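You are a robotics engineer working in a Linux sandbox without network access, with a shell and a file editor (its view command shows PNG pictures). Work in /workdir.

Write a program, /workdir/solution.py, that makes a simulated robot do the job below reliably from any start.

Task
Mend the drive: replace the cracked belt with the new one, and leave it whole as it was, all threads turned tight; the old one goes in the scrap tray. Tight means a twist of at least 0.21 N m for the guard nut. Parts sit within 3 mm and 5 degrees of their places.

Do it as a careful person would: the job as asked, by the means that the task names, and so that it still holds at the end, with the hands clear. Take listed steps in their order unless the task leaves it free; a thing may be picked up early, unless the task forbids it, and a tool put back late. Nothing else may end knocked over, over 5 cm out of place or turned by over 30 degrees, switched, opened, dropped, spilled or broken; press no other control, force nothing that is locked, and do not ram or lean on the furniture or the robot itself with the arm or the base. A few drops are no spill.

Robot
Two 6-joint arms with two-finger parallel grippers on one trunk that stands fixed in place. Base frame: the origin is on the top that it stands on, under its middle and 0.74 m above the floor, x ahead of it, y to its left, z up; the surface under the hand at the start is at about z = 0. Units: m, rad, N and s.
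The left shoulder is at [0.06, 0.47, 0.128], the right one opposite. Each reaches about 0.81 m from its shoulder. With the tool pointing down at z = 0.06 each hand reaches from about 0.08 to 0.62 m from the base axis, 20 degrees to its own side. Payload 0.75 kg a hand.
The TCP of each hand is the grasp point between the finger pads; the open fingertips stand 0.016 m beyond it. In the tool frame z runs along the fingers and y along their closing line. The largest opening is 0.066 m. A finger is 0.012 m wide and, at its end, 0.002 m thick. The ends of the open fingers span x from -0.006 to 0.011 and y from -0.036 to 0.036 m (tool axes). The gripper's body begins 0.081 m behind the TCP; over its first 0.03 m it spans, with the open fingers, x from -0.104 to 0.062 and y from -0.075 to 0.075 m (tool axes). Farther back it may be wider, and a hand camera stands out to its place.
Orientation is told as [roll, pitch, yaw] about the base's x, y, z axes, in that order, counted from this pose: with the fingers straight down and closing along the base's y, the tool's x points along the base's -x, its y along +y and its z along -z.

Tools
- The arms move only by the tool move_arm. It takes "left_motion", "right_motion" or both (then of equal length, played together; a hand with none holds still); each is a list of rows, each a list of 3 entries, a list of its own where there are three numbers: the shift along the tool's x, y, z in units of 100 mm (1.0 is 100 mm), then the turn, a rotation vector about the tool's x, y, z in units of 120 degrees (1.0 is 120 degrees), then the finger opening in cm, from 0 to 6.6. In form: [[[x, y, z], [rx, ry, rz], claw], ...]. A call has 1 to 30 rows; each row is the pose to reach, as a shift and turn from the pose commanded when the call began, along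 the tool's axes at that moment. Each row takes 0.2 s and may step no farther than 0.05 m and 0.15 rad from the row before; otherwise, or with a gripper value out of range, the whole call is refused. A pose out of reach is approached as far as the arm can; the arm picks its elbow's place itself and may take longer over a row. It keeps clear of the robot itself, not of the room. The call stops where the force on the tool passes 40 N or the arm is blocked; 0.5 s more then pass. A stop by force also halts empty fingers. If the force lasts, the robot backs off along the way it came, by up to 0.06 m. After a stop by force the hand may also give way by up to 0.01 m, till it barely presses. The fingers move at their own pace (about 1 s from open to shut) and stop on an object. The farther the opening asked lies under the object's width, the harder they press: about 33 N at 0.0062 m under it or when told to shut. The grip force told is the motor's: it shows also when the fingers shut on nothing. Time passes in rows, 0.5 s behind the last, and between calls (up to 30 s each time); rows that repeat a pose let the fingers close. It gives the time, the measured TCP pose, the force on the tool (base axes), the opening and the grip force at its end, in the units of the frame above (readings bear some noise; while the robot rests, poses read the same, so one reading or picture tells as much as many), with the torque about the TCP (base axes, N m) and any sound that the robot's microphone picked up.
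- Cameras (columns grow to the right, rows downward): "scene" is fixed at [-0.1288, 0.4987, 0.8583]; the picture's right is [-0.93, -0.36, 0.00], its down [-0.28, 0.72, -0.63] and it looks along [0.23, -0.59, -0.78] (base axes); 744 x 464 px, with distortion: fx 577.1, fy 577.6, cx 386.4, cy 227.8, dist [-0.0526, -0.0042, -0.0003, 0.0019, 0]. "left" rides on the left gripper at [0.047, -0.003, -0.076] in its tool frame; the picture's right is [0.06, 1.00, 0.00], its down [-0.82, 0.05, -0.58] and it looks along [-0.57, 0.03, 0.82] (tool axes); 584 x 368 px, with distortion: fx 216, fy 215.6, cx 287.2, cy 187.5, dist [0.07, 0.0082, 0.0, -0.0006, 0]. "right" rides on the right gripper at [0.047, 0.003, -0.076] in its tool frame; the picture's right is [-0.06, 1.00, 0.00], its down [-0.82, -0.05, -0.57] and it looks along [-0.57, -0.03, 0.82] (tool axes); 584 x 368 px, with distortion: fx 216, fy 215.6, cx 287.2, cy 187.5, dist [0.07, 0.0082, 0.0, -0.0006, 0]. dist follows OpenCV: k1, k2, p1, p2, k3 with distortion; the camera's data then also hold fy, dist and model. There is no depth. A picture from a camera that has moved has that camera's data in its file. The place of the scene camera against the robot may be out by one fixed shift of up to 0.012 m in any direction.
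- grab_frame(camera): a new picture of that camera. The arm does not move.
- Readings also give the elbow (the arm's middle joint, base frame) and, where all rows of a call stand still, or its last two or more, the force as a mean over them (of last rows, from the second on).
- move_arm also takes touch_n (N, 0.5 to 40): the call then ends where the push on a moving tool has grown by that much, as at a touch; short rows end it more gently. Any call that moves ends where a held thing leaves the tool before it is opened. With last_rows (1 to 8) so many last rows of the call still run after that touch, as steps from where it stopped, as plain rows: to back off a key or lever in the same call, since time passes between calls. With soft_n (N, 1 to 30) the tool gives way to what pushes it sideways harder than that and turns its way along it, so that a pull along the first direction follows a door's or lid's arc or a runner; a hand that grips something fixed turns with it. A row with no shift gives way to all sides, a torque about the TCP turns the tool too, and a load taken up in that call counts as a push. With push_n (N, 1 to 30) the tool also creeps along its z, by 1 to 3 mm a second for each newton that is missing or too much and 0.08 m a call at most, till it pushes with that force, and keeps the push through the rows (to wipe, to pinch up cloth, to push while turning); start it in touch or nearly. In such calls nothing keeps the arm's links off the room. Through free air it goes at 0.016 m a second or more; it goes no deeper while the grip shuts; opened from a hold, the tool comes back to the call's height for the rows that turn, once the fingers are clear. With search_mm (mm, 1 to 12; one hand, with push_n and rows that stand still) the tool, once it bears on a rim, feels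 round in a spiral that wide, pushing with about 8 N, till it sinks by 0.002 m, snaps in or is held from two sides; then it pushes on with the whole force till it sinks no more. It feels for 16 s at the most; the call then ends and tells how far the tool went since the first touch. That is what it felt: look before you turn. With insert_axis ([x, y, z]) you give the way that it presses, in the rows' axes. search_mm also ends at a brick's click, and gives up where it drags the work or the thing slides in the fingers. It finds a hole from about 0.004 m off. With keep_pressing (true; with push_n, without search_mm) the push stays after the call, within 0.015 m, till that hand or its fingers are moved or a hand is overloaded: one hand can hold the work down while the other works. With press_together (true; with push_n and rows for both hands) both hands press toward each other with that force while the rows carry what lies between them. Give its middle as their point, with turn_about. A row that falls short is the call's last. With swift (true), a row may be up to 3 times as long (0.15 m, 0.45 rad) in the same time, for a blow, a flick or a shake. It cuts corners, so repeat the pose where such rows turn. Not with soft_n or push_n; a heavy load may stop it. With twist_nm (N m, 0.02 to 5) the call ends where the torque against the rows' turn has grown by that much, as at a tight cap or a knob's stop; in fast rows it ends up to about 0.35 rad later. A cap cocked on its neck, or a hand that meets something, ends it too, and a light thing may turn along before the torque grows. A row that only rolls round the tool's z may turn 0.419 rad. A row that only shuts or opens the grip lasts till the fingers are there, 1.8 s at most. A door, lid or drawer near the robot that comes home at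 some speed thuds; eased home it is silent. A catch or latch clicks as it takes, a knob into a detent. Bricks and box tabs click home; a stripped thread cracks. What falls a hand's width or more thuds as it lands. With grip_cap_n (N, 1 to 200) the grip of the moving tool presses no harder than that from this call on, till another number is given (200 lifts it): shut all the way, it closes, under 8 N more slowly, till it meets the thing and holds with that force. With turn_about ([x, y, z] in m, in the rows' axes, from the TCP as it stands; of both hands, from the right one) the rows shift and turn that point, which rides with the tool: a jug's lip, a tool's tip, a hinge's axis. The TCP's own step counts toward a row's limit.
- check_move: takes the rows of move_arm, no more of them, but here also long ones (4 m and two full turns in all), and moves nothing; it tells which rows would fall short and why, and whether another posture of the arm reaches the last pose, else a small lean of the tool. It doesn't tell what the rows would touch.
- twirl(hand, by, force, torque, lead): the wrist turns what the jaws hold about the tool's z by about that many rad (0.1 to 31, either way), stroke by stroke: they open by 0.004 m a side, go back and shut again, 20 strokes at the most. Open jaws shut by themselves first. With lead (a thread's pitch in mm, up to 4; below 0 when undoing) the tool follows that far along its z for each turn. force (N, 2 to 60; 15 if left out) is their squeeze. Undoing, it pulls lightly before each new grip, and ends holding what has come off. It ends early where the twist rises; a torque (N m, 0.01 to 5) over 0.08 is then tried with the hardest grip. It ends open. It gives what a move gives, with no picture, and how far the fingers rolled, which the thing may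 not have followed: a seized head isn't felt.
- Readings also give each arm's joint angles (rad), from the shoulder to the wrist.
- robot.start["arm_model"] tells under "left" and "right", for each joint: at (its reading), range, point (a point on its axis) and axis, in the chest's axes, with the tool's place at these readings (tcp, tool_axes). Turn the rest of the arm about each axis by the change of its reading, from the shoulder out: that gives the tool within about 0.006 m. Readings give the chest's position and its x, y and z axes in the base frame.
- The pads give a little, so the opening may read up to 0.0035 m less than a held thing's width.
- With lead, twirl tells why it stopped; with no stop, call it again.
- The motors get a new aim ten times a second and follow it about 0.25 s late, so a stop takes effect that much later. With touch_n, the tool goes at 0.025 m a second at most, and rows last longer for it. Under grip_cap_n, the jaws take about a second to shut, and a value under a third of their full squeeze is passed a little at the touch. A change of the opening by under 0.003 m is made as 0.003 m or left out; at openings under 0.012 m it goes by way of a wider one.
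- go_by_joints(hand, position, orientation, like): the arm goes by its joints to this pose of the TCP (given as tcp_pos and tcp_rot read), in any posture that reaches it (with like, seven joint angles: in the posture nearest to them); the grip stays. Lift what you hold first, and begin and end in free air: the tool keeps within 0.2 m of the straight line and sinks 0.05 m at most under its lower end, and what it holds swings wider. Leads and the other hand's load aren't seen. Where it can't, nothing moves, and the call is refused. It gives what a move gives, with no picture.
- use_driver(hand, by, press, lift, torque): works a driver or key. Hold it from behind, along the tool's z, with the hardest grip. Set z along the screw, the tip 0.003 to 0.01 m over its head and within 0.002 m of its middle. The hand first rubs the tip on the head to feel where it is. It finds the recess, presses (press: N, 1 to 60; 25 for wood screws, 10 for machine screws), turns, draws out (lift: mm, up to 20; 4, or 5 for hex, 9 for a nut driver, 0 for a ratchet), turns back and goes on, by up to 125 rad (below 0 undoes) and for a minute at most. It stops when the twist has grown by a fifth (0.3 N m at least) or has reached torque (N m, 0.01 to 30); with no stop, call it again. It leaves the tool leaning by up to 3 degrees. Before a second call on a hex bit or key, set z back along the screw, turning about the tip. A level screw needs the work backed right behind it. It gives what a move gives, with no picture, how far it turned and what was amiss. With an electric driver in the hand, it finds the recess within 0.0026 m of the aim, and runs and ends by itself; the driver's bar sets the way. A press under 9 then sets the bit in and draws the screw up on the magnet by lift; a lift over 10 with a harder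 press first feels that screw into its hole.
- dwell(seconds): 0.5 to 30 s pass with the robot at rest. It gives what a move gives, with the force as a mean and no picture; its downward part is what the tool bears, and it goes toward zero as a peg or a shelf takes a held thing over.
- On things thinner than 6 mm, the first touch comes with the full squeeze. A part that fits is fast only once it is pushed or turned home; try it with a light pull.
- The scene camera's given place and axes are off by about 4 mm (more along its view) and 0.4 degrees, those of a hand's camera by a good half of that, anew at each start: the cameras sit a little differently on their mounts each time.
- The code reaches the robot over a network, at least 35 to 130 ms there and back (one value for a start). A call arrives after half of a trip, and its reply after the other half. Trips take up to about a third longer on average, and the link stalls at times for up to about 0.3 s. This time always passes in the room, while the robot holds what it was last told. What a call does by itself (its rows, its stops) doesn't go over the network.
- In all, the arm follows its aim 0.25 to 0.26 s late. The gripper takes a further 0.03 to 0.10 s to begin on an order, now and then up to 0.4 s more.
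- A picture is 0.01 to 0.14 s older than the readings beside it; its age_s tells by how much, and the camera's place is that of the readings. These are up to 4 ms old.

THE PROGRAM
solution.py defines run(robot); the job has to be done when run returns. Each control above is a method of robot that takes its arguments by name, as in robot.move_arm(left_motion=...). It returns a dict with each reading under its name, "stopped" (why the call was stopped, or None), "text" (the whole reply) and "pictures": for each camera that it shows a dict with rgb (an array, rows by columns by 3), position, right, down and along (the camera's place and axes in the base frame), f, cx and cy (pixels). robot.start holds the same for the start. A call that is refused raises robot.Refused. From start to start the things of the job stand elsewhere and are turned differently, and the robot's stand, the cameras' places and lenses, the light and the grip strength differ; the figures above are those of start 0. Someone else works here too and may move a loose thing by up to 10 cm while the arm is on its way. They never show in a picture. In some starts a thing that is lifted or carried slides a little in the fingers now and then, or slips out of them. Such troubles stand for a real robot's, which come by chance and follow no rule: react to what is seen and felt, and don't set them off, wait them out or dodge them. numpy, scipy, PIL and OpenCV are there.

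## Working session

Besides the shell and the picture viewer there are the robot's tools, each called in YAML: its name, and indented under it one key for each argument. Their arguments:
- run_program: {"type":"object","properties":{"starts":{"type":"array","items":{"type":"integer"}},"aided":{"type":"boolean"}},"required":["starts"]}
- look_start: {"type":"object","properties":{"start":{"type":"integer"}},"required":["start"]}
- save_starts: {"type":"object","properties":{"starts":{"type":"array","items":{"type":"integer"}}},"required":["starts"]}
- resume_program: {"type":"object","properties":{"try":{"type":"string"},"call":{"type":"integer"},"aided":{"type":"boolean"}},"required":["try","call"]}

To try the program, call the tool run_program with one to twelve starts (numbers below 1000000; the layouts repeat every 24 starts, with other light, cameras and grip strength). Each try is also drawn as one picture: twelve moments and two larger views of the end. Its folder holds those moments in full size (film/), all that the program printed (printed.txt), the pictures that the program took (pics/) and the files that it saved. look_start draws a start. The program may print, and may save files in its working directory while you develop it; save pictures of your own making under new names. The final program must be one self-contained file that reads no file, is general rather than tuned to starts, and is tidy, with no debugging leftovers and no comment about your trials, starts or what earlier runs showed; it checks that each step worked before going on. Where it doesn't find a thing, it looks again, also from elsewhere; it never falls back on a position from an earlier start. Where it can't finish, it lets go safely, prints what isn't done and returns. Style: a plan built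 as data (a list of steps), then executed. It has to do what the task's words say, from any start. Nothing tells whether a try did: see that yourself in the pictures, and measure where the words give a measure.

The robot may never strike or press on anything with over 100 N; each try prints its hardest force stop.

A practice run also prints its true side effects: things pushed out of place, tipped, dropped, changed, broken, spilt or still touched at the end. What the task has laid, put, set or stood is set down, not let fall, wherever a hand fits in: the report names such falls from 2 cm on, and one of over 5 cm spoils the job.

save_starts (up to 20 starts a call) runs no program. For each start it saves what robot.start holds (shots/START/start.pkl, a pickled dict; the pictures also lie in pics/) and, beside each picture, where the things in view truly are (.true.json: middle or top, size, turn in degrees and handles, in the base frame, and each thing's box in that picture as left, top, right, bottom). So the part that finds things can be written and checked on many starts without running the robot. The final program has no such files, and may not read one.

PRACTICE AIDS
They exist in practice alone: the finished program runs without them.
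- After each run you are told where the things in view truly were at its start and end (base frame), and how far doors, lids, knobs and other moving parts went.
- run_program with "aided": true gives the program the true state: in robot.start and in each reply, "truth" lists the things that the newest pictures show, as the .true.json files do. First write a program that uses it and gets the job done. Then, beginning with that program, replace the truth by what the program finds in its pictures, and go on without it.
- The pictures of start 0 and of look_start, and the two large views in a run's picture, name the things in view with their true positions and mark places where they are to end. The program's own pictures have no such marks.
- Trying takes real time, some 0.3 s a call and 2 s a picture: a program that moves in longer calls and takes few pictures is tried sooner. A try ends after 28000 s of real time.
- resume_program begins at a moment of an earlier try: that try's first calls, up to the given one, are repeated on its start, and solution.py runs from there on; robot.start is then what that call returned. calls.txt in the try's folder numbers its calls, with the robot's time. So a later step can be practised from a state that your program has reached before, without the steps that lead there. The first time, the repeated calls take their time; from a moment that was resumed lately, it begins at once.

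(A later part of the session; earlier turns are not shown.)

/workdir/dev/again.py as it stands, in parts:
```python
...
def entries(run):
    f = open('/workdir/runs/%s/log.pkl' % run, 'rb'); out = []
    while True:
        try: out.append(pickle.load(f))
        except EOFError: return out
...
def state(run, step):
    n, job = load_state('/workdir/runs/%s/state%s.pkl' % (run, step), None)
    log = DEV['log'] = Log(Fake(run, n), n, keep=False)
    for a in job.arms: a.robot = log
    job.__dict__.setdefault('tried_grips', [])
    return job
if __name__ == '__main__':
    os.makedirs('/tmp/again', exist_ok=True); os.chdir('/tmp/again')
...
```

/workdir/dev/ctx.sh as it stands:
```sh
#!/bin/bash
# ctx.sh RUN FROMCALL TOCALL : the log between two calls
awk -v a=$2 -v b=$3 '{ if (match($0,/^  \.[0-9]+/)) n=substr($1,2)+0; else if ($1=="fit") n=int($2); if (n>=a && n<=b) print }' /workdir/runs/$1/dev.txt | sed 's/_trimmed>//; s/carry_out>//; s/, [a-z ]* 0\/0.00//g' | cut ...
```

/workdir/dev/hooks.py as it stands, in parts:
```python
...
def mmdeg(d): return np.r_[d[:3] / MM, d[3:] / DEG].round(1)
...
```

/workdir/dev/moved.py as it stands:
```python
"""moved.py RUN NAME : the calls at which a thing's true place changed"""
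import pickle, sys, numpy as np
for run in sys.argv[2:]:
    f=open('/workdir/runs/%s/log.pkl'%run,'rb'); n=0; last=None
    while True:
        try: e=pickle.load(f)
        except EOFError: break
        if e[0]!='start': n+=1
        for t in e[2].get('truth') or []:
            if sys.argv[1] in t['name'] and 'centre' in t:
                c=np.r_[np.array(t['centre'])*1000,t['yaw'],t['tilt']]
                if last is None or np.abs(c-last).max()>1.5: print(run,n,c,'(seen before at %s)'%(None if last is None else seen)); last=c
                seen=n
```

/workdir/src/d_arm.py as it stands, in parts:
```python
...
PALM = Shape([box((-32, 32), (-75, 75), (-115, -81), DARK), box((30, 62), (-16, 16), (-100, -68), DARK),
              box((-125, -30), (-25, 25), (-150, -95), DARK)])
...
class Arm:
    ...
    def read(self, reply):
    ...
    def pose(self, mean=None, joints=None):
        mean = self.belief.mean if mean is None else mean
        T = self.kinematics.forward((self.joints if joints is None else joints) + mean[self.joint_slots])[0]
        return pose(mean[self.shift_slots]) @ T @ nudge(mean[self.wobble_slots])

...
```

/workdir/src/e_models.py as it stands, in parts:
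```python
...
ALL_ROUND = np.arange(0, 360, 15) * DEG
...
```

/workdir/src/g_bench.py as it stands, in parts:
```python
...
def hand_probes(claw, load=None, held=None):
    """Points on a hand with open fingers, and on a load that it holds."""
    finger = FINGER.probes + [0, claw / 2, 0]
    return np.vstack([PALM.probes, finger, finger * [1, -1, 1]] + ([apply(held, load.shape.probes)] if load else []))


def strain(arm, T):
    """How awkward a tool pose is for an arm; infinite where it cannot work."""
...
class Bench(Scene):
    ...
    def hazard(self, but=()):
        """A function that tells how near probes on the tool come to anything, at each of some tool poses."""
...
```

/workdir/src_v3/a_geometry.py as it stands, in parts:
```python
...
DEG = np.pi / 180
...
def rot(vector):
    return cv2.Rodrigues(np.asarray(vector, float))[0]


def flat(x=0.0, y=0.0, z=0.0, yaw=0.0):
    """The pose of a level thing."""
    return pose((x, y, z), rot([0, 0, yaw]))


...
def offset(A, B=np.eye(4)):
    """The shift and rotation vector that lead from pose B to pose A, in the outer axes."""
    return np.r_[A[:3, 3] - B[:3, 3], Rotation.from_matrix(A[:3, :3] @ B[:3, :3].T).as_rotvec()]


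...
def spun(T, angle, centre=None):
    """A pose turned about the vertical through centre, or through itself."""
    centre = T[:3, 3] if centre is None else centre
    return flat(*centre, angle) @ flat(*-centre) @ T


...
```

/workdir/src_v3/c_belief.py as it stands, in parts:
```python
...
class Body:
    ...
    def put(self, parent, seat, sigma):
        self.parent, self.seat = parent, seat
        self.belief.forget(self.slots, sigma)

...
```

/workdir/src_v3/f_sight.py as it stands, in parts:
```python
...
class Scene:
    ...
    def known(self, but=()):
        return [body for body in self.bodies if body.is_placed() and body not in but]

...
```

run_program:
  starts: [44,45,37,38,51,49,50,52,53,54,48,47]
  aided: true

```text
start 44: the program ran to its end; ended at 2540 s after 767 calls; force stops 0; side effects: drive guard on the floor; picture: runs/026_start44/film.png
truly, at the start (base frame, m): new belt middle [0.27, 0.13, 0.008], turned -52.0 degrees; belt guard middle [0.18, -0.1, 0.11], turned 90.0 degrees; guard nut middle [0.18, -0.212, 0.117], turned 90.0 degrees; guard nut middle [0.18, 0.012, 0.117], turned 90.0 degrees; scrap tray top [0.105, 0.22, 0.008], turned -90.0 degrees; scrap tray middle [0.105, 0.22, 0.023], turned 90.0 degrees
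truly, at the end (base frame, m): large toothed pulley middle [0.18, -0.152, 0.063], turned 90.0 degrees; small toothed pulley middle [0.18, -0.04, 0.063], turned 88.0 degrees; new belt middle [0.18, -0.102, 0.064], turned 90.0 degrees; belt guard middle [0.419, -0.463, -0.719], turned 79.0 degrees; large pulley flange middle [0.18, -0.152, 0.082], turned 90.0 degrees; guard nut middle [0.263, -0.332, 0.009], turned -170.0 degrees; small pulley flange middle [0.18, -0.04, 0.082], turned 120.0 degrees; guard nut middle [0.32, -0.293, 0.009], turned 178.0 degrees; cracked belt middle [0.118, 0.22, 0.016], turned 91.0 degrees; scrap tray top [0.105, 0.22, 0.008], turned -90.0 degrees; scrap tray middle [0.105, 0.22, 0.023], turned 90.0 degrees
put on the guard: the guard has left the fingers
put on the guard: the guard is nowhere to be seen
put on the guard: the guard is nowhere to be seen
put on the guard: the guard is nowhere to be seen
put on the guard: the guard is nowhere to be seen
Not done: put on the guard; screw the first nut tight; screw the second nut tight; take the hands away

start 45: the program ran to its end; ended at 893 s after 482 calls; force stops 0; side effects: none; picture: runs/026_start45/film.png
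truly, at the start (base frame, m): large toothed pulley middle [0.18, -0.152, 0.063], turned 90.0 degrees; new belt middle [0.287, 0.05, 0.008], turned 58.0 degrees; belt guard middle [0.18, -0.1, 0.11], turned 90.0 degrees; guard nut middle [0.18, -0.212, 0.117], turned 90.0 degrees; guard nut middle [0.18, 0.012, 0.117], turned 90.0 degrees; cracked belt middle [0.18, -0.101, 0.064], turned 90.0 degrees; scrap tray middle [0.105, 0.22, 0.023], turned 90.0 degrees
truly, at the end (base frame, m): large toothed pulley middle [0.18, -0.152, 0.063], turned 89.0 degrees; new belt middle [0.181, -0.102, 0.064], turned 90.0 degrees; belt guard middle [0.18, -0.1, 0.11], turned 90.0 degrees; guard nut middle [0.18, 0.012, 0.117], turned -116.0 degrees; cracked belt middle [0.118, 0.224, 0.016], turned 91.0 degrees; scrap tray top [0.105, 0.22, 0.008], turned -90.0 degrees; scrap tray middle [0.105, 0.22, 0.023], turned 90.0 degrees
The belt is replaced and the drive is whole again.

start 37: the program ran to its end; ended at 1115 s after 633 calls; force stops 15, the hardest at 51 N; side effects: none; picture: runs/026_start37/film.png
truly, at the start (base frame, m): large toothed pulley middle [0.18, -0.152, 0.063], turned 90.0 degrees; small toothed pulley middle [0.18, -0.04, 0.063], turned 90.0 degrees; new belt middle [0.276, 0.047, 0.008], turned 73.0 degrees; belt guard middle [0.18, -0.1, 0.11], turned 90.0 degrees; large pulley flange middle [0.18, -0.152, 0.082], turned 90.0 degrees; guard nut middle [0.18, -0.212, 0.117], turned 90.0 degrees; guard nut middle [0.18, 0.012, 0.117], turned 90.0 degrees; cracked belt middle [0.18, -0.101, 0.064], turned 90.0 degrees; scrap tray top [0.105, 0.22, 0.008], turned -90.0 degrees; scrap tray middle [0.105, 0.22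, 0.023], turned 90.0 degrees
truly, at the end (base frame, m): large toothed pulley middle [0.18, -0.152, 0.063], turned 88.0 degrees; small toothed pulley middle [0.18, -0.04, 0.063], turned 88.0 degrees; new belt middle [0.181, -0.102, 0.064], turned 90.0 degrees; belt guard middle [0.18, -0.1, 0.11], turned 90.0 degrees; large pulley flange middle [0.18, -0.152, 0.082], turned 90.0 degrees; guard nut middle [0.18, -0.212, 0.117], turned -162.0 degrees; small pulley flange middle [0.18, -0.04, 0.082], turned 150.0 degrees; guard nut middle [0.18, 0.012, 0.117], turned -92.0 degrees; cracked belt middle [0.117, 0.221, 0.016], turned 90.0 degrees; scrap tray top [0.105, 0.22, 0.008], turned -90.0 degrees; scrap tray middle [0.105, 0.22, 0.023], turned 90.0 degrees
screw the second nut tight: the second nut is not where it was
screw the second nut tight: the fingers did not get hold of the second nut
screw the second nut tight: the fingers did not get hold of the second nut
screw the second nut tight: the fingers did not get hold of the second nut
The belt is replaced and the drive is whole again.

start 38: the program ran to its end; ended at 926 s after 504 calls; force stops 0; side effects: none; picture: runs/026_start38/film.png
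truly, at the start (base frame, m): large toothed pulley middle [0.18, -0.152, 0.063], turned 90.0 degrees; small toothed pulley middle [0.18, -0.04, 0.063], turned 90.0 degrees; new belt middle [0.273, -0.008, 0.008], turned -78.0 degrees; belt guard middle [0.18, -0.1, 0.11], turned 90.0 degrees; large pulley flange middle [0.18, -0.152, 0.082], turned 90.0 degrees; guard nut middle [0.18, -0.212, 0.117], turned 90.0 degrees; small pulley flange middle [0.18, -0.04, 0.082], turned 90.0 degrees; guard nut middle [0.18, 0.012, 0.117], turned 90.0 degrees; cracked belt middle [0.18, -0.101, 0.064], turned 90.0 degrees; scrap tray top [0.105, 0.22, 0.008], turned -90.0 degrees; scrap tray middle [0.105, 0.22, 0.023], turned 90.0 degrees
truly, at the end (base frame, m): large toothed pulley middle [0.18, -0.152, 0.063], turned 90.0 degrees; small toothed pulley middle [0.18, -0.04, 0.063], turned 90.0 degrees; new belt middle [0.18, -0.102, 0.064], turned 90.0 degrees; belt guard middle [0.181, -0.1, 0.11], turned 90.0 degrees; large pulley flange middle [0.18, -0.152, 0.082], turned 120.0 degrees; guard nut middle [0.18, -0.212, 0.117], turned 153.0 degrees; small pulley flange middle [0.18, -0.04, 0.082], turned 95.0 degrees; guard nut middle [0.18, 0.012, 0.117], turned -131.0 degrees; cracked belt middle [0.116, 0.223, 0.016], turned 91.0 degrees; scrap tray top [0.105, 0.22, 0.008], turned -90.0 degrees; scrap tray middle [0.105, 0.22, 0.023], turned 90.0 degrees
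The belt is replaced and the drive is whole again.

start 51: the program ran to its end; ended at 1042 s after 530 calls; force stops 0; side effects: none; picture: runs/026_start51/film.png
truly, at the start (base frame, m): large toothed pulley middle [0.12, 0.152, 0.063], turned -90.0 degrees; small toothed pulley middle [0.12, 0.04, 0.063], turned -90.0 degrees; new belt middle [0.018, -0.237, 0.008], turned -22.0 degrees; belt guard middle [0.12, 0.1, 0.11], turned -90.0 degrees; large pulley flange middle [0.12, 0.152, 0.082], turned -90.0 degrees; guard nut middle [0.12, 0.212, 0.117], turned -90.0 degrees; small pulley flange middle [0.12, 0.04, 0.082], turned -90.0 degrees; guard nut middle [0.12, -0.012, 0.117], turned -90.0 degrees; cracked belt middle [0.12, 0.101, 0.064], turned -90.0 degrees; leaflet middle [0.351, 0.177, 0.133], turned -74.0 degrees; scrap tray middle [0.195, -0.22, 0.023], turned -90.0 degrees
truly, at the end (base frame, m): large toothed pulley middle [0.12, 0.152, 0.063], turned -90.0 degrees; small toothed pulley middle [0.12, 0.04, 0.063], turned -88.0 degrees; new belt middle [0.12, 0.102, 0.064], turned -90.0 degrees; belt guard middle [0.119, 0.101, 0.11], turned -90.0 degrees; large pulley flange middle [0.12, 0.152, 0.082], turned -105.0 degrees; guard nut middle [0.12, 0.212, 0.117], turned 65.0 degrees; small pulley flange middle [0.12, 0.04, 0.082], turned -112.0 degrees; guard nut middle [0.12, -0.012, 0.117], turned 33.0 degrees; cracked belt middle [0.184, -0.222, 0.016], turned -90.0 degrees; leaflet middle [0.351, 0.177, 0.133], turned -74.0 degrees; scrap tray middle [0.197, -0.22, 0.023], turned -90.0 degrees; roll of belting middle [0.62, -0.48, 0.02], turned 90.0 degrees
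put on the guard: the guard has left the fingers
The belt is replaced and the drive is whole again.

start 49: the program ran to its end; ended at 1008 s after 516 calls; force stops 0; side effects: none; picture: runs/026_start49/film.png
truly, at the start (base frame, m): large toothed pulley middle [0.12, 0.152, 0.063], turned -90.0 degrees; new belt middle [0.041, -0.27, 0.008], turned 71.0 degrees; belt guard middle [0.12, 0.1, 0.11], turned -90.0 degrees; guard nut middle [0.12, 0.212, 0.117], turned -90.0 degrees; guard nut middle [0.12, -0.012, 0.117], turned -90.0 degrees; scrap tray top [0.195, -0.22, 0.008], turned 90.0 degrees; leaflet middle [0.378, 0.21, 0.133], turned -109.0 degrees; scrap tray middle [0.195, -0.22, 0.023], turned -90.0 degrees
truly, at the end (base frame, m): new belt middle [0.12, 0.102, 0.064], turned -90.0 degrees; belt guard middle [0.12, 0.1, 0.11], turned -90.0 degrees; guard nut middle [0.12, 0.212, 0.117], turned 3.0 degrees; guard nut middle [0.12, -0.012, 0.117], turned 42.0 degrees; cracked belt middle [0.182, -0.222, 0.016], turned -90.0 degrees; scrap tray top [0.195, -0.22, 0.008], turned 90.0 degrees; leaflet middle [0.378, 0.21, 0.133], turned -109.0 degrees; scrap tray middle [0.195, -0.22, 0.023], turned -90.0 degrees; roll of belting middle [0.62, -0.48, 0.02], turned 90.0 degrees
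The belt is replaced and the drive is whole again.

start 50: the program ran to its end; ended at 937 s after 509 calls; force stops 0; side effects: none; picture: runs/026_start50/film.png
truly, at the start (base frame, m): large toothed pulley middle [0.18, -0.152, 0.063], turned 90.0 degrees; small toothed pulley middle [0.18, -0.04, 0.063], turned 90.0 degrees; new belt middle [0.273, 0.191, 0.008], turned 85.0 degrees; belt guard middle [0.18, -0.1, 0.11], turned 90.0 degrees; large pulley flange middle [0.18, -0.152, 0.082], turned 90.0 degrees; guard nut middle [0.18, -0.212, 0.117], turned 90.0 degrees; small pulley flange middle [0.18, -0.04, 0.082], turned 90.0 degrees; guard nut middle [0.18, 0.012, 0.117], turned 90.0 degrees; cracked belt middle [0.18, -0.101, 0.064], turned 90.0 degrees; scrap tray middle [0.105, 0.22, 0.023], turned 90.0 degrees
truly, at the end (base frame, m): large toothed pulley middle [0.18, -0.152, 0.063], turned 90.0 degrees; small toothed pulley middle [0.18, -0.04, 0.063], turned 89.0 degrees; new belt middle [0.18, -0.102, 0.064], turned 90.0 degrees; belt guard middle [0.18, -0.099, 0.11], turned 90.0 degrees; large pulley flange middle [0.18, -0.152, 0.082], turned 91.0 degrees; guard nut middle [0.18, -0.212, 0.117], turned -158.0 degrees; small pulley flange middle [0.18, -0.04, 0.082], turned 135.0 degrees; guard nut middle [0.18, 0.012, 0.117], turned -129.0 degrees; cracked belt middle [0.117, 0.218, 0.016], turned 90.0 degrees; scrap tray middle [0.105, 0.22, 0.023], turned 90.0 degrees
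The belt is replaced and the drive is whole again.

start 52: the program ran to its end; ended at 949 s after 533 calls; force stops 0; side effects: none; picture: runs/026_start52/film.png
truly, at the start (base frame, m): new belt middle [0.303, 0.017, 0.008], turned 140.0 degrees; belt guard middle [0.18, -0.1, 0.11], turned 90.0 degrees; guard nut middle [0.18, -0.212, 0.117], turned 90.0 degrees; guard nut middle [0.18, 0.012, 0.117], turned 90.0 degrees; cracked belt middle [0.18, -0.101, 0.064], turned 90.0 degrees; scrap tray top [0.214, 0.249, 0.008], turned -1.0 degrees; scrap tray middle [0.214, 0.249, 0.023], turned 179.0 degrees
truly, at the end (base frame, m): new belt middle [0.18, -0.102, 0.064], turned 90.0 degrees; belt guard middle [0.179, -0.101, 0.11], turned 90.0 degrees; guard nut middle [0.18, -0.212, 0.117], turned -165.0 degrees; guard nut middle [0.18, 0.012, 0.117], turned -151.0 degrees; cracked belt middle [0.216, 0.269, 0.016], turned 179.0 degrees; scrap tray top [0.215, 0.258, 0.008], turned -2.0 degrees; scrap tray middle [0.215, 0.258, 0.023], turned 178.0 degrees
The belt is replaced and the drive is whole again.

start 53: the program ran to its end; ended at 947 s after 504 calls; force stops 0; side effects: none; picture: runs/026_start53/film.png
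truly, at the start (base frame, m): large toothed pulley middle [0.12, 0.152, 0.063], turned -90.0 degrees; new belt middle [0.035, -0.181, 0.008], turned -100.0 degrees; belt guard middle [0.12, 0.1, 0.11], turned -90.0 degrees; guard nut middle [0.12, 0.212, 0.117], turned -90.0 degrees; guard nut middle [0.12, -0.012, 0.117], turned -90.0 degrees; cracked belt middle [0.12, 0.101, 0.064], turned -90.0 degrees; scrap tray top [0.195, -0.22, 0.008], turned 90.0 degrees; leaflet middle [0.419, 0.225, 0.133], turned -92.0 degrees; scrap tray middle [0.195, -0.22, 0.023], turned -90.0 degrees
truly, at the end (base frame, m): large toothed pulley middle [0.12, 0.152, 0.063], turned -90.0 degrees; new belt middle [0.119, 0.102, 0.064], turned -90.0 degrees; belt guard middle [0.12, 0.1, 0.11], turned -90.0 degrees; guard nut middle [0.12, 0.212, 0.117], turned 18.0 degrees; guard nut middle [0.12, -0.012, 0.117], turned 41.0 degrees; cracked belt middle [0.182, -0.219, 0.016], turned -90.0 degrees; scrap tray top [0.195, -0.22, 0.008], turned 90.0 degrees; leaflet middle [0.419, 0.225, 0.133], turned -92.0 degrees; scrap tray middle [0.195, -0.22, 0.023], turned -90.0 degrees; roll of belting middle [0.62, -0.48, 0.02], turned 90.0 degrees
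The belt is replaced and the drive is whole again.

start 54: the program ran to its end; ended at 961 s after 505 calls; force stops 0; side effects: none; picture: runs/026_start54/film.png
truly, at the start (base frame, m): large toothed pulley middle [0.13, -0.152, 0.063], turned 90.0 degrees; small toothed pulley middle [0.13, -0.04, 0.063], turned 90.0 degrees; new belt middle [0.25, 0.092, 0.008], turned 92.0 degrees; belt guard middle [0.13, -0.1, 0.11], turned 90.0 degrees; large pulley flange middle [0.13, -0.152, 0.082], turned 90.0 degrees; guard nut middle [0.13, -0.212, 0.117], turned 90.0 degrees; small pulley flange middle [0.13, -0.04, 0.082], turned 90.0 degrees; guard nut middle [0.13, 0.012, 0.117], turned 90.0 degrees; cracked belt middle [0.13, -0.101, 0.064], turned 90.0 degrees; scrap tray top [0.055, 0.22, 0.008], turned -90.0 degrees; scrap tray middle [0.055, 0.22, 0.023], turned 90.0 degrees
truly, at the end (base frame, m): large toothed pulley middle [0.13, -0.152, 0.063], turned 90.0 degrees; small toothed pulley middle [0.13, -0.04, 0.063], turned 82.0 degrees; new belt middle [0.129, -0.102, 0.064], turned 89.0 degrees; belt guard middle [0.131, -0.1, 0.11], turned 90.0 degrees; large pulley flange middle [0.13, -0.152, 0.082], turned 106.0 degrees; guard nut middle [0.13, -0.212, 0.117], turned 140.0 degrees; small pulley flange middle [0.13, -0.04, 0.082], turned 106.0 degrees; guard nut middle [0.13, 0.012, 0.117], turned -55.0 degrees; cracked belt middle [0.068, 0.22, 0.016], turned 90.0 degrees; scrap tray top [0.055, 0.22, 0.008], turned -90.0 degrees
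fit the new belt: the new belt is not where it was
The belt is replaced and the drive is whole again.

start 48: the program ran to its end; ended at 962 s after 511 calls; force stops 0; side effects: none; picture: runs/026_start48/film.png
truly, at the start (base frame, m): large toothed pulley middle [0.12, 0.152, 0.063], turned -90.0 degrees; new belt middle [0.023, -0.132, 0.008], turned 31.0 degrees; belt guard middle [0.12, 0.1, 0.11], turned -90.0 degrees; guard nut middle [0.12, 0.212, 0.117], turned -90.0 degrees; guard nut middle [0.12, -0.012, 0.117], turned -90.0 degrees; cracked belt middle [0.12, 0.101, 0.064], turned -90.0 degrees; scrap tray top [0.195, -0.22, 0.008], turned 90.0 degrees; leaflet middle [0.397, 0.024, 0.133], turned -89.0 degrees; scrap tray middle [0.195, -0.22, 0.023], turned -90.0 degrees
truly, at the end (base frame, m): large toothed pulley middle [0.12, 0.152, 0.063], turned -91.0 degrees; new belt middle [0.12, 0.102, 0.064], turned -90.0 degrees; belt guard middle [0.121, 0.1, 0.11], turned -90.0 degrees; guard nut middle [0.12, 0.212, 0.117], turned 63.0 degrees; guard nut middle [0.12, -0.012, 0.117], turned 70.0 degrees; cracked belt middle [0.183, -0.22, 0.016], turned -89.0 degrees; scrap tray top [0.195, -0.22, 0.008], turned 90.0 degrees; scrap tray middle [0.195, -0.22, 0.023], turned -90.0 degrees; roll of belting middle [0.62, -0.48, 0.02], turned 90.0 degrees
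The belt is replaced and the drive is whole again.

start 47: the program ran to its end; ended at 1033 s after 565 calls; force stops 0; side effects: none; picture: runs/026_start47/film.png
truly, at the start (base frame, m): large toothed pulley middle [0.12, 0.152, 0.063], turned -90.0 degrees; small toothed pulley middle [0.12, 0.04, 0.063], turned -90.0 degrees; new belt middle [0.003, -0.135, 0.008], turned 42.0 degrees; belt guard middle [0.12, 0.1, 0.11], turned -90.0 degrees; guard nut middle [0.12, 0.212, 0.117], turned -90.0 degrees; guard nut middle [0.12, -0.012, 0.117], turned -90.0 degrees; cracked belt middle [0.12, 0.101, 0.064], turned -90.0 degrees; scrap tray top [0.195, -0.22, 0.008], turned 90.0 degrees; leaflet middle [0.412, 0.093, 0.133], turned -92.0 degrees; scrap tray middle [0.195, -0.22, 0.023], turned -90.0 degrees
truly, at the end (base frame, m): large toothed pulley middle [0.12, 0.152, 0.063], turned -90.0 degrees; small toothed pulley middle [0.12, 0.04, 0.063], turned -88.0 degrees; new belt middle [0.119, 0.102, 0.064], turned -90.0 degrees; belt guard middle [0.12, 0.1, 0.11], turned -90.0 degrees; guard nut middle [0.12, 0.212, 0.117], turned 71.0 degrees; guard nut middle [0.12, -0.012, 0.117], turned 63.0 degrees; cracked belt middle [0.182, -0.221, 0.016], turned -90.0 degrees; scrap tray top [0.195, -0.22, 0.008], turned 90.0 degrees; scrap tray middle [0.195, -0.22, 0.023], turned -90.0 degrees; roll of belting middle [0.62, -0.48, 0.02], turned 90.0 degrees; leaflet middle [0.412, 0.093, 0.133], turned -92.0 degrees
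fit the new belt: the new belt is not where it was
The belt is replaced and the drive is whole again.
```

```bash
cd /workdir; grep -n "^==\|TROUBLE" runs/026_start44/dev.txt | sed -n 20,36p; python3 dev/moved.py "belt guard" 026_start44 | tail -12;  grep -n "^==\|TROUBLE" runs/026_start37/dev.txt | tail -22
```

```text
416:== 10t taken (call 304)
449:== 11 put on the guard (call 330, 634 s)
463:== 11t taken (call 339)
465:!! TROUBLE put on the guard the guard has left the fingers
466:== recover (call 340)
469:== 11 put on the guard (call 342, 656 s)
589:!! TROUBLE put on the guard the guard is nowhere to be seen
590:== recover (call 443)
595:== 11 put on the guard (call 447, 1122 s)
722:!! TROUBLE put on the guard the guard is nowhere to be seen
723:== recover (call 549)
728:== 11 put on the guard (call 553, 1595 s)
863:!! TROUBLE put on the guard the guard is nowhere to be seen
864:== recover (call 655)
869:== 11 put on the guard (call 659, 2067 s)
1004:!! TROUBLE put on the guard the guard is nowhere to be seen
1011:== end (call 767, 2540 s)
026_start44 0 [ 180. -100.  110.   90.    0.] (seen before at None)
026_start44 150 [ 179. -100.  145.   90.    1.] (seen before at 149)
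026_start44 152 [ 303. -118.   57.   90.    1.] (seen before at 151)
026_start44 154 [ 305. -118.   29.   90.    0.] (seen before at 153)
026_start44 155 [ 306. -118.   25.   90.    0.] (seen before at 154)
026_start44 156 [ 306. -118.   22.   90.    0.] (seen before at 155)
026_start44 158 [ 306. -118.   20.   90.    0.] (seen before at 157)
026_start44 337 [ 306. -118.   40.   90.    1.] (seen before at 336)
026_start44 338 [ 305. -117.   49.   90.    1.] (seen before at 337)
026_start44 340 [ 453. -104. -168.   90.   28.] (seen before at 339)
026_start44 341 [ 419. -463. -719.   79.  147.] (seen before at 340)
397:== 10 press on the small flange (call 294, 586 s)
412:== 10t taken (call 304)
442:== 11 put on the guard (call 327, 634 s)
456:== 11t taken (call 336)
526:== 12 screw the first nut tight (call 391, 714 s)
539:== 12t taken (call 399)
601:== 13 screw the second nut tight (call 451, 830 s)
607:!! TROUBLE screw the second nut tight the second nut is not where it was
608:== recover (call 453)
615:== 13 screw the second nut tight (call 459, 844 s)
654:!! TROUBLE screw the second nut tight the fingers did not get hold of the second nut
655:== recover (call 491)
659:== 13 screw the second nut tight (call 494, 894 s)
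697:!! TROUBLE screw the second nut tight the fingers did not get hold of the second nut
698:== recover (call 524)
702:== 13 screw the second nut tight (call 527, 936 s)
740:!! TROUBLE screw the second nut tight the fingers did not get hold of the second nut
741:== recover (call 557)
745:== 13 screw the second nut tight (call 560, 976 s)
762:== 13t taken (call 570)
832:== 14 take the hands away (call 630, 1106 s)
837:== end (call 633, 1115 s)
```

```bash
cd /workdir; dev/ctx.sh 026_start44 330 344 200; dev/ctx.sh 026_start37 451 494 200; dev/ctx.sh 026_start37 560 570 200
```

```text
    fit 330.1 r small flange 235/0.97, drive 7/0.65, new belt 217/1.00 
    look 0.97 arm [-0.1 -0.1 -0.1  0.1  0.   0.1] small flange err[ 3.3 -0.6 -0.4] 0.0 tilt 0/0.6 off[-0.3  0.1 -0.4  0.3  0.6  0.2]
   cpu 9.0
== 11 put on the guard (call 330, 634 s)
  .331 639s reach_for>travel r rows 7 [ 300.3 -112.6   77.6] F [1.0, 1.3, 2.6] Tz 0.03 gap 35.3 
    fit 332.1 r guard 658/0.95, drive 2/0.00, new belt 138/0.92 
    look 0.95 arm [-0.4  1.   0.6  0.2 -0.1 -0.2] guard err[2.9 1.3 0. ] -0.2 tilt 0/0.0
  .333 641s take>reach_for r rows 3 [ 302.2 -114.7   61.6] F [0.5, 1.5, 1.8] Tz -0.05 gap 35.3 
  .334 642s take>reach_for r rows 6 [ 302.4 -113.7   40.6] F [0.1, 0.2, 2.1] Tz 0.01 gap 35.3 
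    trim True [ 0.1 -0.5  0.6 -0.   0.4  0.2] -> [ 0.1 -0.5  0.6 -0.   0.4  0.2]
    fit 335.1 r guard 709/0.91, drive 1/0.00 
    look 0.91 arm [-0.1  0.3  0.2 -0.   0.1  0.1] guard err[2.9 1.2 0. ] -0.2 tilt 0/0.0
  .336 644s pick_up>set_claw r rows 1 [ 302.2 -113.8   40.2] F [1.1, 0.8, 7.5] Tz -0.03 gap 13.6 
  .337 647s take>pick_up r rows 11 [ 302.1 -114.    73.8] F [0.3, 0.3, -7.3] Tz 0.01 gap 13.6 
  .338 648s take>pick_up r rows 3 [ 301.4 -112.7   82.4] F [2.8, 6.4, -3.4] Tz -0.02 gap 13.6 
    fit 339.1 r guard 503/0.91, drive 3/0.00, new belt 161/0.85 
    look 0.91 arm [-0.1  0.  -0.  -0.1 -0.  -0.1] guard err[ 3.2  3.8 -0.4] 0.0 tilt 1/0.2
== 11t taken (call 339)
  .340 654s insert>travel r rows 10 [ 193.2 -101.   202.8] F [-0.1, 1.4, 0.5] Tz 0.0 gap 0.0 !! stopped in row 8 (right hand): the held thing left the tool; the commanded pose is now the measured one
!! TROUBLE put on the guard the guard has left the fingers
== recover (call 340)
  .341 655s recover>set_claw l rows 1 [303.1 468.5 305.5] F [0.0, 0.6, 0.2] Tz 0.0 gap 30.1 !! heard: thud
  .342 656s recover>set_claw r rows 1 [ 193.3 -101.   202.8] F [-1.0, -1.1, 0.0] Tz -0.01 gap 19.9 
== 11 put on the guard (call 342, 656 s)
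  .343 662s sweep>travel r rows 17 [ 165.5 -146.4  299.3] F [2.5, 5.7, 3.1] Tz 0.0 gap 19.9 
    fit 451.1 r first nut 173/1.00, drive 285/0.93, guard 533/1.00 
    look 1.00 arm [-0.2  0.3  0.3  0.   0.  -0.1] first nut err[-0.3 -2.8  0.6] 0.0 tilt 0/0.1 off[ 0.2 -0.   0.6 -0.1 -0.  -0. ]
   cpu 12.6
== 13 screw the second nut tight (call 451, 830 s)
  .452 836s reach_for>travel r rows 10 [321.1 -92.   57.4] F [-4.1, -4.7, 0.5] Tz 0.02 gap 44.7 
    fit 453.1 r second nut 174/0.00 BAD
    look 0.00 arm [0. 0. 0. 0. 0. 0.] second nut err[42.  38.3  0. ] 0.0 tilt 0/0.0
    fit 453.2 r rough second nut 174/0.00 BAD
    look 0.00 arm [0. 0. 0. 0. 0. 0.] second nut err[42.  38.3  0. ] 0.0 tilt 0/0.0
!! TROUBLE screw the second nut tight the second nut is not where it was
== recover (call 453)
  .454 838s recover>relax l rows 2 [304.6 475.5 307.2] F [0.5, -0.7, 1.7] Tz -0.01 gap 20.0 
  .455 839s recover>set_claw l rows 1 [304.6 475.6 307.1] F [1.5, 0.3, 2.3] Tz 0.01 gap 30.2 
  .456 840s recover>relax r rows 2 [321.9 -91.   57.8] F [0.4, 0.6, 0.7] Tz 0.01 gap 44.7 
  .457 841s recover>set_claw r rows 1 [322.  -91.1  57.7] F [-0.5, 0.1, 1.2] Tz 0.02 gap 54.6 
  .458 843s _recovered>recover r rows 9 [320.8 -92.7  80.1] F [0.2, -0.1, -3.7] Tz 0.02 gap 54.6 
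  .459 844s _recovered>recover r rows 3 [321.9 -91.4  88.3] F [1.4, 0.9, -3.3] Tz -0.02 gap 54.6 
== 13 screw the second nut tight (call 459, 844 s)
  .460 851s sweep>travel r rows 19 [ 314.2 -250.5  303.1] F [-4.6, -3.1, -3.8] Tz -0.01 gap 54.6 
    fit 461.1 r second nut 54/1.00, drive 116/0.82, guard 296/1.00 
    look 1.00 arm [-0.5  0.1  0.3 -0.1  0.1 -0. ] second nut err[ 1.5 -4.9  0. ] 0.0 tilt 0/0.0
  .462 857s reach_for>travel r rows 16 [ 282.1 -137.1   58.2] F [0.7, 0.6, 1.4] Tz -0.01 gap 44.7 
    fit 463.1 r second nut 172/1.00, drive 22/0.87, guard 209/1.00 
    look 1.00 arm [ 0.4 -0.2  0.2 -0.3 -0.2  0.3] second nut err[ 1.6 -4.6  0. ] 0.0 tilt 0/0.0
  .464 859s take>reach_for r rows 3 [ 279.6 -137.4   43.6] F [1.0, 0.4, 1.6] Tz 0.04 gap 44.7 
  .465 860s take>reach_for r rows 6 [ 280.2 -133.1   35.5] F [3.1, -3.6, 25.8] Tz 0.6 gap 44.7 
  .466 862s trim r rows 2 [ 280.7 -132.5   35.7] F [7.2, -0.2, 38.2] Tz 0.76 gap 44.7 
  .467 862s trim r rows 2 [ 280.7 -133.    36.1] F [-0.4, -1.7, 1.5] Tz -0.02 gap 44.7 !! stopped in row 2 (right hand): the force on the tool passed its limit at 49 N (the readings are from after the
  .468 864s trim r rows 2 [ 280.9 -132.6   36.1] F [-0.6, -3.8, 13.6] Tz 0.26 gap 44.7 
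  .469 864s trim r rows 2 [ 281.  -132.1   36.1] F [2.5, 0.8, 26.5] Tz 0.48 gap 44.7 
  .470 866s trim r rows 2 [ 280.8 -132.    36.1] F [-0.9, -1.7, 2.8] Tz 0.04 gap 44.7 !! stopped in row 2 (right hand): the force on the tool passed its limit at 42 N (the readings are from after the 
  .471 867s trim r rows 2 [ 280.9 -132.1   36.1] F [2.0, 1.6, 13.7] Tz 0.14 gap 44.7 
  .472 868s trim r rows 2 [ 281.1 -132.8   36.2] F [3.8, 1.1, 25.2] Tz 0.22 gap 44.7 
  .473 869s trim r rows 2 [ 281.1 -133.4   36.2] F [6.1, 2.4, 37.6] Tz 0.41 gap 44.7 
  .474 870s trim r rows 2 [ 280.6 -134.    36.3] F [-0.3, -2.4, 4.3] Tz 0.13 gap 44.7 !! stopped in row 2 (right hand): the force on the tool passed its limit at 51 N (the readings are from after the 
  .475 871s trim r rows 2 [ 280.6 -134.    36.3] F [0.5, 0.2, 10.8] Tz 0.01 gap 44.7 
    trim False [ 0.5  4.1 12.8  1.5 -0.1  0.8] -> [ 0.8  3.2 13.6  2.7 -0.6 -0.9]
    fit 476.1 r second nut 180/0.97, drive 3/0.00 
    look 0.97 arm [ 0.2 -0.  -0.   0.  -0.   0.1] second nut err[ 1.5 -4.6  0. ] 0.0 tilt 0/0.0
  .477 872s trim r rows 2 [ 280.7 -133.9   36.2] F [-0.1, -1.8, 23.3] Tz 0.14 gap 44.7 
  .478 873s trim r rows 2 [ 280.6 -134.1   36.1] F [-1.0, -5.6, 28.4] Tz 0.03 gap 44.7 
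  .479 874s trim r rows 2 [ 280.7 -134.6   36.3] F [0.8, -0.8, 4.5] Tz 0.13 gap 44.7 !! stopped in row 2 (right hand): the force on the tool passed its limit at 42 N (the readings are from after the s
  .480 876s trim r rows 2 [ 280.7 -134.4   36.2] F [2.1, -2.6, 11.4] Tz 0.14 gap 44.7 
  .481 876s trim r rows 2 [ 280.8 -134.4   36.1] F [0.4, -1.7, 22.4] Tz 0.15 gap 44.7 
  .482 878s trim r rows 2 [ 280.7 -133.7   36.2] F [1.1, -3.6, 34.1] Tz 0.24 gap 44.7 
  .483 879s trim r rows 2 [ 280.7 -133.7   36.5] F [0.5, -1.9, 2.8] Tz 0.1 gap 44.7 !! stopped in row 2 (right hand): the force on the tool passed its limit at 41 N (the readings are from after the st
  .484 880s trim r rows 2 [ 280.7 -133.5   36.5] F [1.6, -1.0, 10.8] Tz 0.09 gap 44.7 
  .485 881s trim r rows 2 [ 280.9 -133.5   36.5] F [3.3, -0.4, 26.2] Tz 0.31 gap 44.7 
  .486 882s trim r rows 2 [ 280.8 -133.7   36.3] F [3.0, 0.0, 38.1] Tz 0.32 gap 44.7 
    trim False [ 0.9  3.2 13.5  2.8 -0.5 -0.9] -> [ 1.1  3.5 13.5  2.8 -0.6 -0.7]
    fit 487.1 r second nut 180/0.97, drive 3/0.00 
    look 0.97 arm [0.1 0.  0.1 0.  0.  0. ] second nut err[ 1.4 -4.6  0. ] 0.0 tilt 0/0.0
  .488 884s pick_up>set_claw r rows 1 [ 280.8 -133.9   36.3] F [2.8, -0.3, 40.3] Tz 0.4 gap 0.0 
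  .489 885s open_and_rise>set_claw r rows 1 [ 280.7 -134.    36.3] F [2.8, -0.8, 38.8] Tz 0.38 gap 45.0 
  .490 887s pick_up>open_and_rise r rows 7 [ 278.7 -141.1   46.5] F [-0.2, 0.9, -3.7] Tz -0.02 gap 45.0 
  .491 889s pick_up>open_and_rise r rows 6 [ 281.  -134.1   72.5] F [0.0, 1.6, -2.7] Tz 0.04 gap 45.0 
!! TROUBLE screw the second nut tight the fingers did not get hold of the second nut
== recover (call 491)
  .492 890s recover>set_claw l rows 1 [304.9 475.9 306.1] F [0.6, 0.1, -0.5] Tz 0.0 gap 40.0 
  .493 891s recover>set_claw r rows 1 [ 281.  -133.6   73.4] F [0.7, 0.0, -2.4] Tz 0.0 gap 55.1 
  .494 894s _recovered>recover r rows 9 [ 282.3 -132.7  110.1] F [0.1, -0.1, -3.5] Tz -0.01 gap 55.1 
== 13 screw the second nut tight (call 494, 894 s)
  .560 976s _recovered>recover r rows 9 [ 288.1 -124.   111.7] F [-0.1, -0.1, -4.3] Tz 0.0 gap 54.6 
== 13 screw the second nut tight (call 560, 976 s)
  .561 982s reach_for>travel r rows 14 [ 289.  -133.2  232. ] F [2.7, 3.6, 0.4] Tz -0.01 gap 44.7 
  .562 986s reach_for>travel r rows 14 [ 282.  -139.4   58.4] F [1.0, 0.9, 3.1] Tz 0.01 gap 44.7 
    fit 563.1 r second nut 174/0.18, drive 3/0.25 BAD
    look 0.00 arm [0. 0. 0. 0. 0. 0.] second nut err[ -1.6 -15.9   0. ] 0.0 tilt 0/0.0
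    fit 563.2 r rough second nut 138/0.93, drive 3/0.84 
    look 0.93 arm [-1.  -7.8 -1.  -1.6  0.5  0. ] second nut err[ -1.3 -14.2   0. ] 0.0 tilt 0/0.0
  .564 988s take>reach_for r rows 5 [ 283.2 -123.    47. ] F [-3.9, -4.8, 0.1] Tz 0.01 gap 44.7 
  .565 990s take>reach_for r rows 6 [ 281.6 -124.8   25.2] F [1.8, 0.7, 2.9] Tz 0.0 gap 44.7 
    trim True [-0.9 -0.2  1.2  0.1 -0.1  0.1] -> [-0.9 -0.2  1.2  0.1 -0.1  0.1]
    fit 566.1 r second nut 185/0.94, drive 1/0.47 
    look 0.94 arm [-0.3 -4.2 -0.2  0.2  0.1 -0. ] second nut err[ -1.3 -13.7   0. ] 0.0 tilt 0/0.0
  .567 992s pick_up>set_claw r rows 1 [ 281.3 -125.2   24.2] F [0.3, -1.5, 5.9] Tz 0.03 gap 28.6 
  .568 995s pick_up>draw_clear r rows 8 [ 298.  -125.1   31.7] F [-3.0, -4.5, 0.4] Tz 0.01 gap 28.6 
  .569 998s take>pick_up r rows 11 [ 297.5 -125.9   69.5] F [0.0, -0.4, -4.3] Tz 0.0 gap 28.6 
    fit 570.1 r second nut 110/1.00 
    look 1.00 arm [0. 0. 0. 0. 0. 0.] second nut err[ 0.2 -9.7 -0.9] 0.0 tilt 0/3.2
== 13t taken (call 570)
```

```bash
cd /workdir; grep -l "left the fingers" runs/0[12]*/dev.txt | while read f; do n=$(grep -B3 "TROUBLE.*left the fingers" $f | grep -E "^  \." | tail -1 | cut -c1-150); echo $f $(grep -m1 "TROUBLE.*left the fingers" $f | cut -c12-); echo "   $n"; done
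```

```text
runs/021_start1/dev.txt take off the guard the guard has left the fingers
     .134 341s set_down>travel l rows 12 [  8.4 212.7 117.8] F [-0.1, 0.2, 1.7] Tz 0.02 gap 0.0 !! heard: thud | stopped in row 10 (left hand): the held 
runs/021_start9/dev.txt put on the guard the guard has left the fingers
     .406 758s take>lift l rows 8 [ -3.8 217.6  63.3] F [0.5, 0.9, -1.0] Tz 0.01 gap 0.0 !! stopped in row 8 (left hand): the held thing left the tool; t
runs/022_start18/dev.txt put on the guard the guard has left the fingers
     .361 691s take>pick_up l rows 11 [ -5.1 193.8  77.3] F [0.5, -0.2, -0.7] Tz 0.01 gap 0.0 !! stopped in row 10 (left hand): the held thing left the t
runs/026_start44/dev.txt put on the guard the guard has left the fingers
     .340 654s insert>travel r rows 10 [ 193.2 -101.   202.8] F [-0.1, 1.4, 0.5] Tz 0.0 gap 0.0 !! stopped in row 8 (right hand): the held thing left the
runs/026_start51/dev.txt put on the guard the guard has left the fingers
     .349 714s insert>travel l rows 20 [346.1 504.5 320.7] F [0.6, -0.2, -0.8] Tz 0.03 gap 0.0 !! heard: thud | stopped in row 13 (left hand): the held t
```

```bash
cd /workdir; cat > /tmp/a37.py <<'E'
import sys; sys.argv=['x']
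exec(open('/workdir/dev/again.py').read().split("if __name__")[0])
job = state('026_start37','13')
arm = job.arms[1]; nut = job.nuts[1]
for b in job.known(): print(b.name, mmdeg(offset(b.pose())))
log = entries('026_start37')
for n in (465,500,533,565):
    r = log[n][2]; print(n, r['right_tcp_pos'], np.round(np.array(r['right_tcp_rot'])/DEG), r['right_wrist_force'], r['right_torque'], r['right_elbow'])
print([t for t in log[463][2]['truth'] if 'nut' in t['name']])
nut.put(None, flat(0.2835,-0.1345), np.zeros(6))
rate = job.hazard([nut])
for turn in ALL_ROUND:
    out = []
    for lean in (0, 15, -15):
        T = spun(nut.pose() @ nut.grips[0] @ pose(rotation=rot([0,lean*DEG,0])), turn)
        out += [strain(arm,T), rate(T[None], hand_probes(nut.claw))[0]]
    print(round(turn/DEG), np.round(out,2))
print(len(PALM.probes))
E
python3 /tmp/a37.py; dev/ctx.sh 026_start37 496 502 150; dev/ctx.sh 026_start37 528 535 150; sed -n 120,175p src/b_picture.py
```

```text
stand [0. 0. 0. 0. 0. 0.]
drive [ 181.7 -103.    -0.     0.     0.    89. ]
pulleys [ 181.7 -103.    -0.     0.     0.    89. ]
guard [ 182.  -102.7   90.2   -0.    -0.    89.2]
first nut [ 179.7 -215.   108.     0.     0.    89. ]
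second nut [323.  -99.7   0.    0.    0.   54.1]
large flange [ 180.7 -154.6   73.4    0.    -0.    89. ]
small flange [182.8 -43.   73.    0.    0.   89. ]
cracked belt [123.4 219.9   8.    0.    0.   88.6]
new belt [ 181.8 -103.4   55.8    0.1   -0.    89. ]
scrap tray [111.6 220.9   0.    0.    0.   89. ]
465 [0.2802, -0.1331, 0.0355] [ -3.  -2. 167.] [3.1, -3.6, 25.8] [0.69, 2.67, 0.6] [0.142, -0.3511, 0.398]
500 [0.281, -0.1273, 0.0362] [ -4.  -2. 165.] [1.1, -1.4, 1.3] [0.1, 0.52, 0.06] [0.1419, -0.3501, 0.3969]
533 [0.2843, -0.1229, 0.0362] [ -4.  -2. 164.] [-2.7, -2.6, 0.0] [0.08, 0.01, -0.03] [0.144, -0.347, 0.395]
565 [0.2816, -0.1248, 0.0252] [ 3.  0. 16.] [1.8, 0.7, 2.9] [-0.15, 0.13, 0.0] [0.146, -0.3421, 0.3921]
[{'name': 'guard nut', 'centre': [0.18, -0.212, 0.117], 'size': [0.03, 0.03, 0.018], 'yaw': -162.0, 'tilt': 0, 'foot_top_z': [0.108, 0.126]}, {'name': 'guard nut', 'centre': [0.281, -0.138, 0.009], 'size': [0.03, 0.03, 0.018], 'yaw': -128.0, 'tilt': 0, 'foot_top_z': [0.0, 0.018]}]
0 [ 0.1   7.72  0.35  0.14  0.39 12.93]
15 [ 0.05  4.67  0.34  0.16  0.33 14.56]
30 [ 0.02 10.43  0.34  1.51  0.29 15.64]
45 [ 0.   12.49  0.34  9.47  0.27 16.03]
60 [ 0.   13.62  0.34 11.62  0.26 15.49]
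75 [ 0.01 14.78  0.34 13.86  0.28 15.08]
90 [ 0.03 14.69  0.34 14.84  0.31 14.68]
105 [ 0.07 14.4   0.34 15.83  0.36 13.86]
120 [ 0.12 12.7   0.37 17.12  0.42  9.81]
135 [ 0.19 11.1   0.42 16.71  0.49  6.07]
150 [ 0.27  9.41  0.49 16.3   0.57  0.54]
165 [ 0.36  1.78  0.57 15.28  0.66  0.15]
180 [ 0.47  4.17  0.67 13.21  0.77  0.13]
195 [ 0.59  1.46  0.8  15.13  0.91  0.1 ]
210 [ 0.72 10.38  0.94 16.34  1.06  0.5 ]
225 [  inf 11.77   inf 15.66   inf  5.91]
240 [  inf 12.34   inf 15.6    inf  9.12]
255 [ 0.79 14.57  1.02 14.9   1.14 13.44]
270 [ 0.65 14.89  0.87 14.87  0.99 14.87]
285 [ 0.53 14.98  0.73 14.29  0.84 15.46]
300 [ 0.41 14.11  0.62 12.08  0.71 16.31]
315 [ 0.31 13.14  0.53  9.65  0.62 15.78]
330 [ 0.23 11.79  0.45  1.54  0.53 16.  ]
345 [ 0.15  6.27  0.39  0.16  0.45 15.1 ]
164
    fit 496.1 r second nut 172/0.08, drive 52/0.95, guard 200/1.00 BAD
    look 0.00 arm [0. 0. 0. 0. 0. 0.] second nut err[ -0.6 -12.6   0. ] 0.0 tilt 0/0.0
    fit 496.2 r rough second nut 173/0.97, drive 31/0.83, guard 199/1.00 
    look 0.97 arm [-1.4 -5.2 -0.4 -0.6  0.   0.9] second nut err[ -0.2 -11.    0. ] 0.0 tilt 0/0.0
  .497 901s take>reach_for r rows 5 [ 282.3 -128.9   46.2] F [-2.4, -4.7, 0.5] Tz 0.07 gap 45.0 
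  .498 903s take>reach_for r rows 6 [ 281.2 -127.7   36.2] F [4.0, 0.1, 26.5] Tz 0.43 gap 45.0 
  .499 904s trim r rows 2 [ 281.1 -127.7   36.1] F [0.5, -2.9, 34.5] Tz 0.58 gap 45.0 
  .500 905s trim r rows 2 [ 281.  -127.3   36.2] F [1.1, -1.4, 1.3] Tz 0.06 gap 45.0 !! stopped in row 2 (right hand): the force on the tool passed it
  .501 906s trim r rows 2 [ 281.1 -127.2   36.2] F [1.3, -1.6, 13.9] Tz 0.31 gap 45.0 
  .502 907s trim r rows 2 [ 281.8 -126.5   36.5] F [1.3, -0.1, 25.0] Tz 0.37 gap 45.0 
  .528 940s reach_for>travel r rows 5 [ 281.1 -131.    60.9] F [0.2, 0.9, 2.9] Tz -0.01 gap 45.2 
    fit 529.1 r second nut 171/0.12, drive 51/0.94, guard 201/1.00 BAD
    look 0.00 arm [0. 0. 0. 0. 0. 0.] second nut err[ -1.1 -14.5   0. ] 0.0 tilt 0/0.0
    fit 529.2 r rough second nut 172/0.97, drive 39/0.90, guard 201/1.00 
    look 0.97 arm [-1.5 -4.6 -0.7 -0.5 -0.2  1.1] second nut err[ -0.7 -13.5   0. ] 0.0 tilt 0/0.0
  .530 942s take>reach_for r rows 3 [ 283.  -126.9   44.9] F [-3.3, -4.7, 1.0] Tz 0.01 gap 45.2 
  .531 943s take>reach_for r rows 6 [ 284.8 -121.5   36. ] F [0.7, -3.1, 19.3] Tz 0.46 gap 45.2 
  .532 944s trim r rows 2 [ 284.7 -120.4   35.6] F [4.8, 0.3, 38.1] Tz 0.74 gap 45.2 
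  .533 945s trim r rows 2 [ 284.3 -122.9   36.2] F [-2.7, -2.6, 0.0] Tz -0.03 gap 45.2 !! stopped in row 2 (right hand): the force on the tool passed 
  .534 946s trim r rows 2 [ 284.4 -122.8   36.3] F [0.0, -2.3, 6.8] Tz -0.02 gap 45.2 
  .535 947s trim r rows 2 [ 284.8 -122.5   36.3] F [2.3, -0.5, 24.7] Tz 0.33 gap 45.2 
def box(x, y, z, paint, bevel=0.0, traced=True):
    """A solid between pairs of limits given in mm. Only the outlines of traced solids are measured."""
    signs = np.array([[a, b, c] for a in (-1, 1) for b in (-1, 1) for c in (-1, 1)])
    middle, half = np.mean([x, y, z], 1), np.abs(np.diff([x, y, z])[:, 0]) / 2
    cuts = bevel * (1 - np.eye(3)) if bevel else np.zeros((1, 3))
    return np.vstack([middle + signs * (half - cut) for cut in cuts]) * MM, paint, traced


def disc(x, radius, z, paint, sides=32, traced=True, y=0.0):
    """An upright cylinder given in mm, or a cone where two radii are given."""
    angle = np.arange(sides) * 2 * np.pi / sides
    radii = np.broadcast_to(radius, 2) * (1 + np.pi ** 2 / (3 * sides ** 2))
    rings = [np.c_[x + r * np.cos(angle), y + r * np.sin(angle), np.full(sides, h)] for r, h in zip(radii, z)]
    return np.vstack(rings) * MM, paint, traced


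class Shape:
    """A union of painted convex solids, with sample points along their edges."""

    def __init__(self, solids):
        planes, samples, self.first_plane = [], [], []
        for corners, paint, traced in solids:
            hull, first = ConvexHull(corners), len(planes)
            twin = (np.abs(hull.equations[:, None] - hull.equations).max(-1) < 1e-6).argmax(1)
            distinct, face = np.unique(twin, return_inverse=True)
            self.first_plane.append(first)
            planes.extend(hull.equations[distinct])
            for i, corner in zip(*np.nonzero(traced & (face[:, None] < face[hull.neighbors]))):
                a, b = corners[np.delete(hull.simplices[i], corner)]
                count = max(1, round(length(b - a) / (2 * MM)))
                faces = first + face[[i, hull.neighbors[i, corner]]]
                samples += [np.r_[a + (b - a) * (k + 0.5) / count, (b - a) / count, faces, paint] for k in range(count)]
        planes, samples = np.array(planes), np.reshape(samples, (-1, 9))
        self.normals, self.distances = planes[:, :3], -planes[:, 3]
        self.points, self.steps = samples[:, :3], samples[:, 3:6]
        self.faces, self.edge_paint = samples[:, 6:8].astype(int), samples[:, 8].astype(int)
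        self.solid_paint = np.array([solid[1] for solid in solids])
        corners = np.vstack([solid[0] for solid in solids])
        self.middle = (corners.min(0) + corners.max(0)) / 2
        self.radius = length(corners - self.middle).max()
        self.probes = np.unique((self.points / (12 * MM)).round(), axis=0, return_index=True)[1]
        self.probes = self.points[self.probes]

    def cast(self, origin, rays):
        """How far each ray goes till it meets the shape, and the paint that it meets."""
        distance, paint = np.full(len(rays), np.inf), np.zeros(len(rays), int)
        near = length(np.cross(rays, self.middle - origin)) < self.radius
        if near.any():
            slope = (rays[near] @ self.normals.T).astype(np.float32)
            slope[np.abs(slope) < 1e-9] = 1e-9
            t = (self.distances - self.normals @ origin).astype(np.float32) / slope
            enter = np.maximum.reduceat(np.where(slope < 0, t, -np.inf), self.first_plane, axis=1)
            leave = np.minimum.reduceat(np.where(slope > 0, t, np.inf), self.first_plane, axis=1)
            enter = np.where((enter < leave) & (enter > 0), enter, np.inf)
            distance[near], paint[near] = enter.min(1), self.solid_paint[enter.argmin(1)]
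        return distance, paint
```

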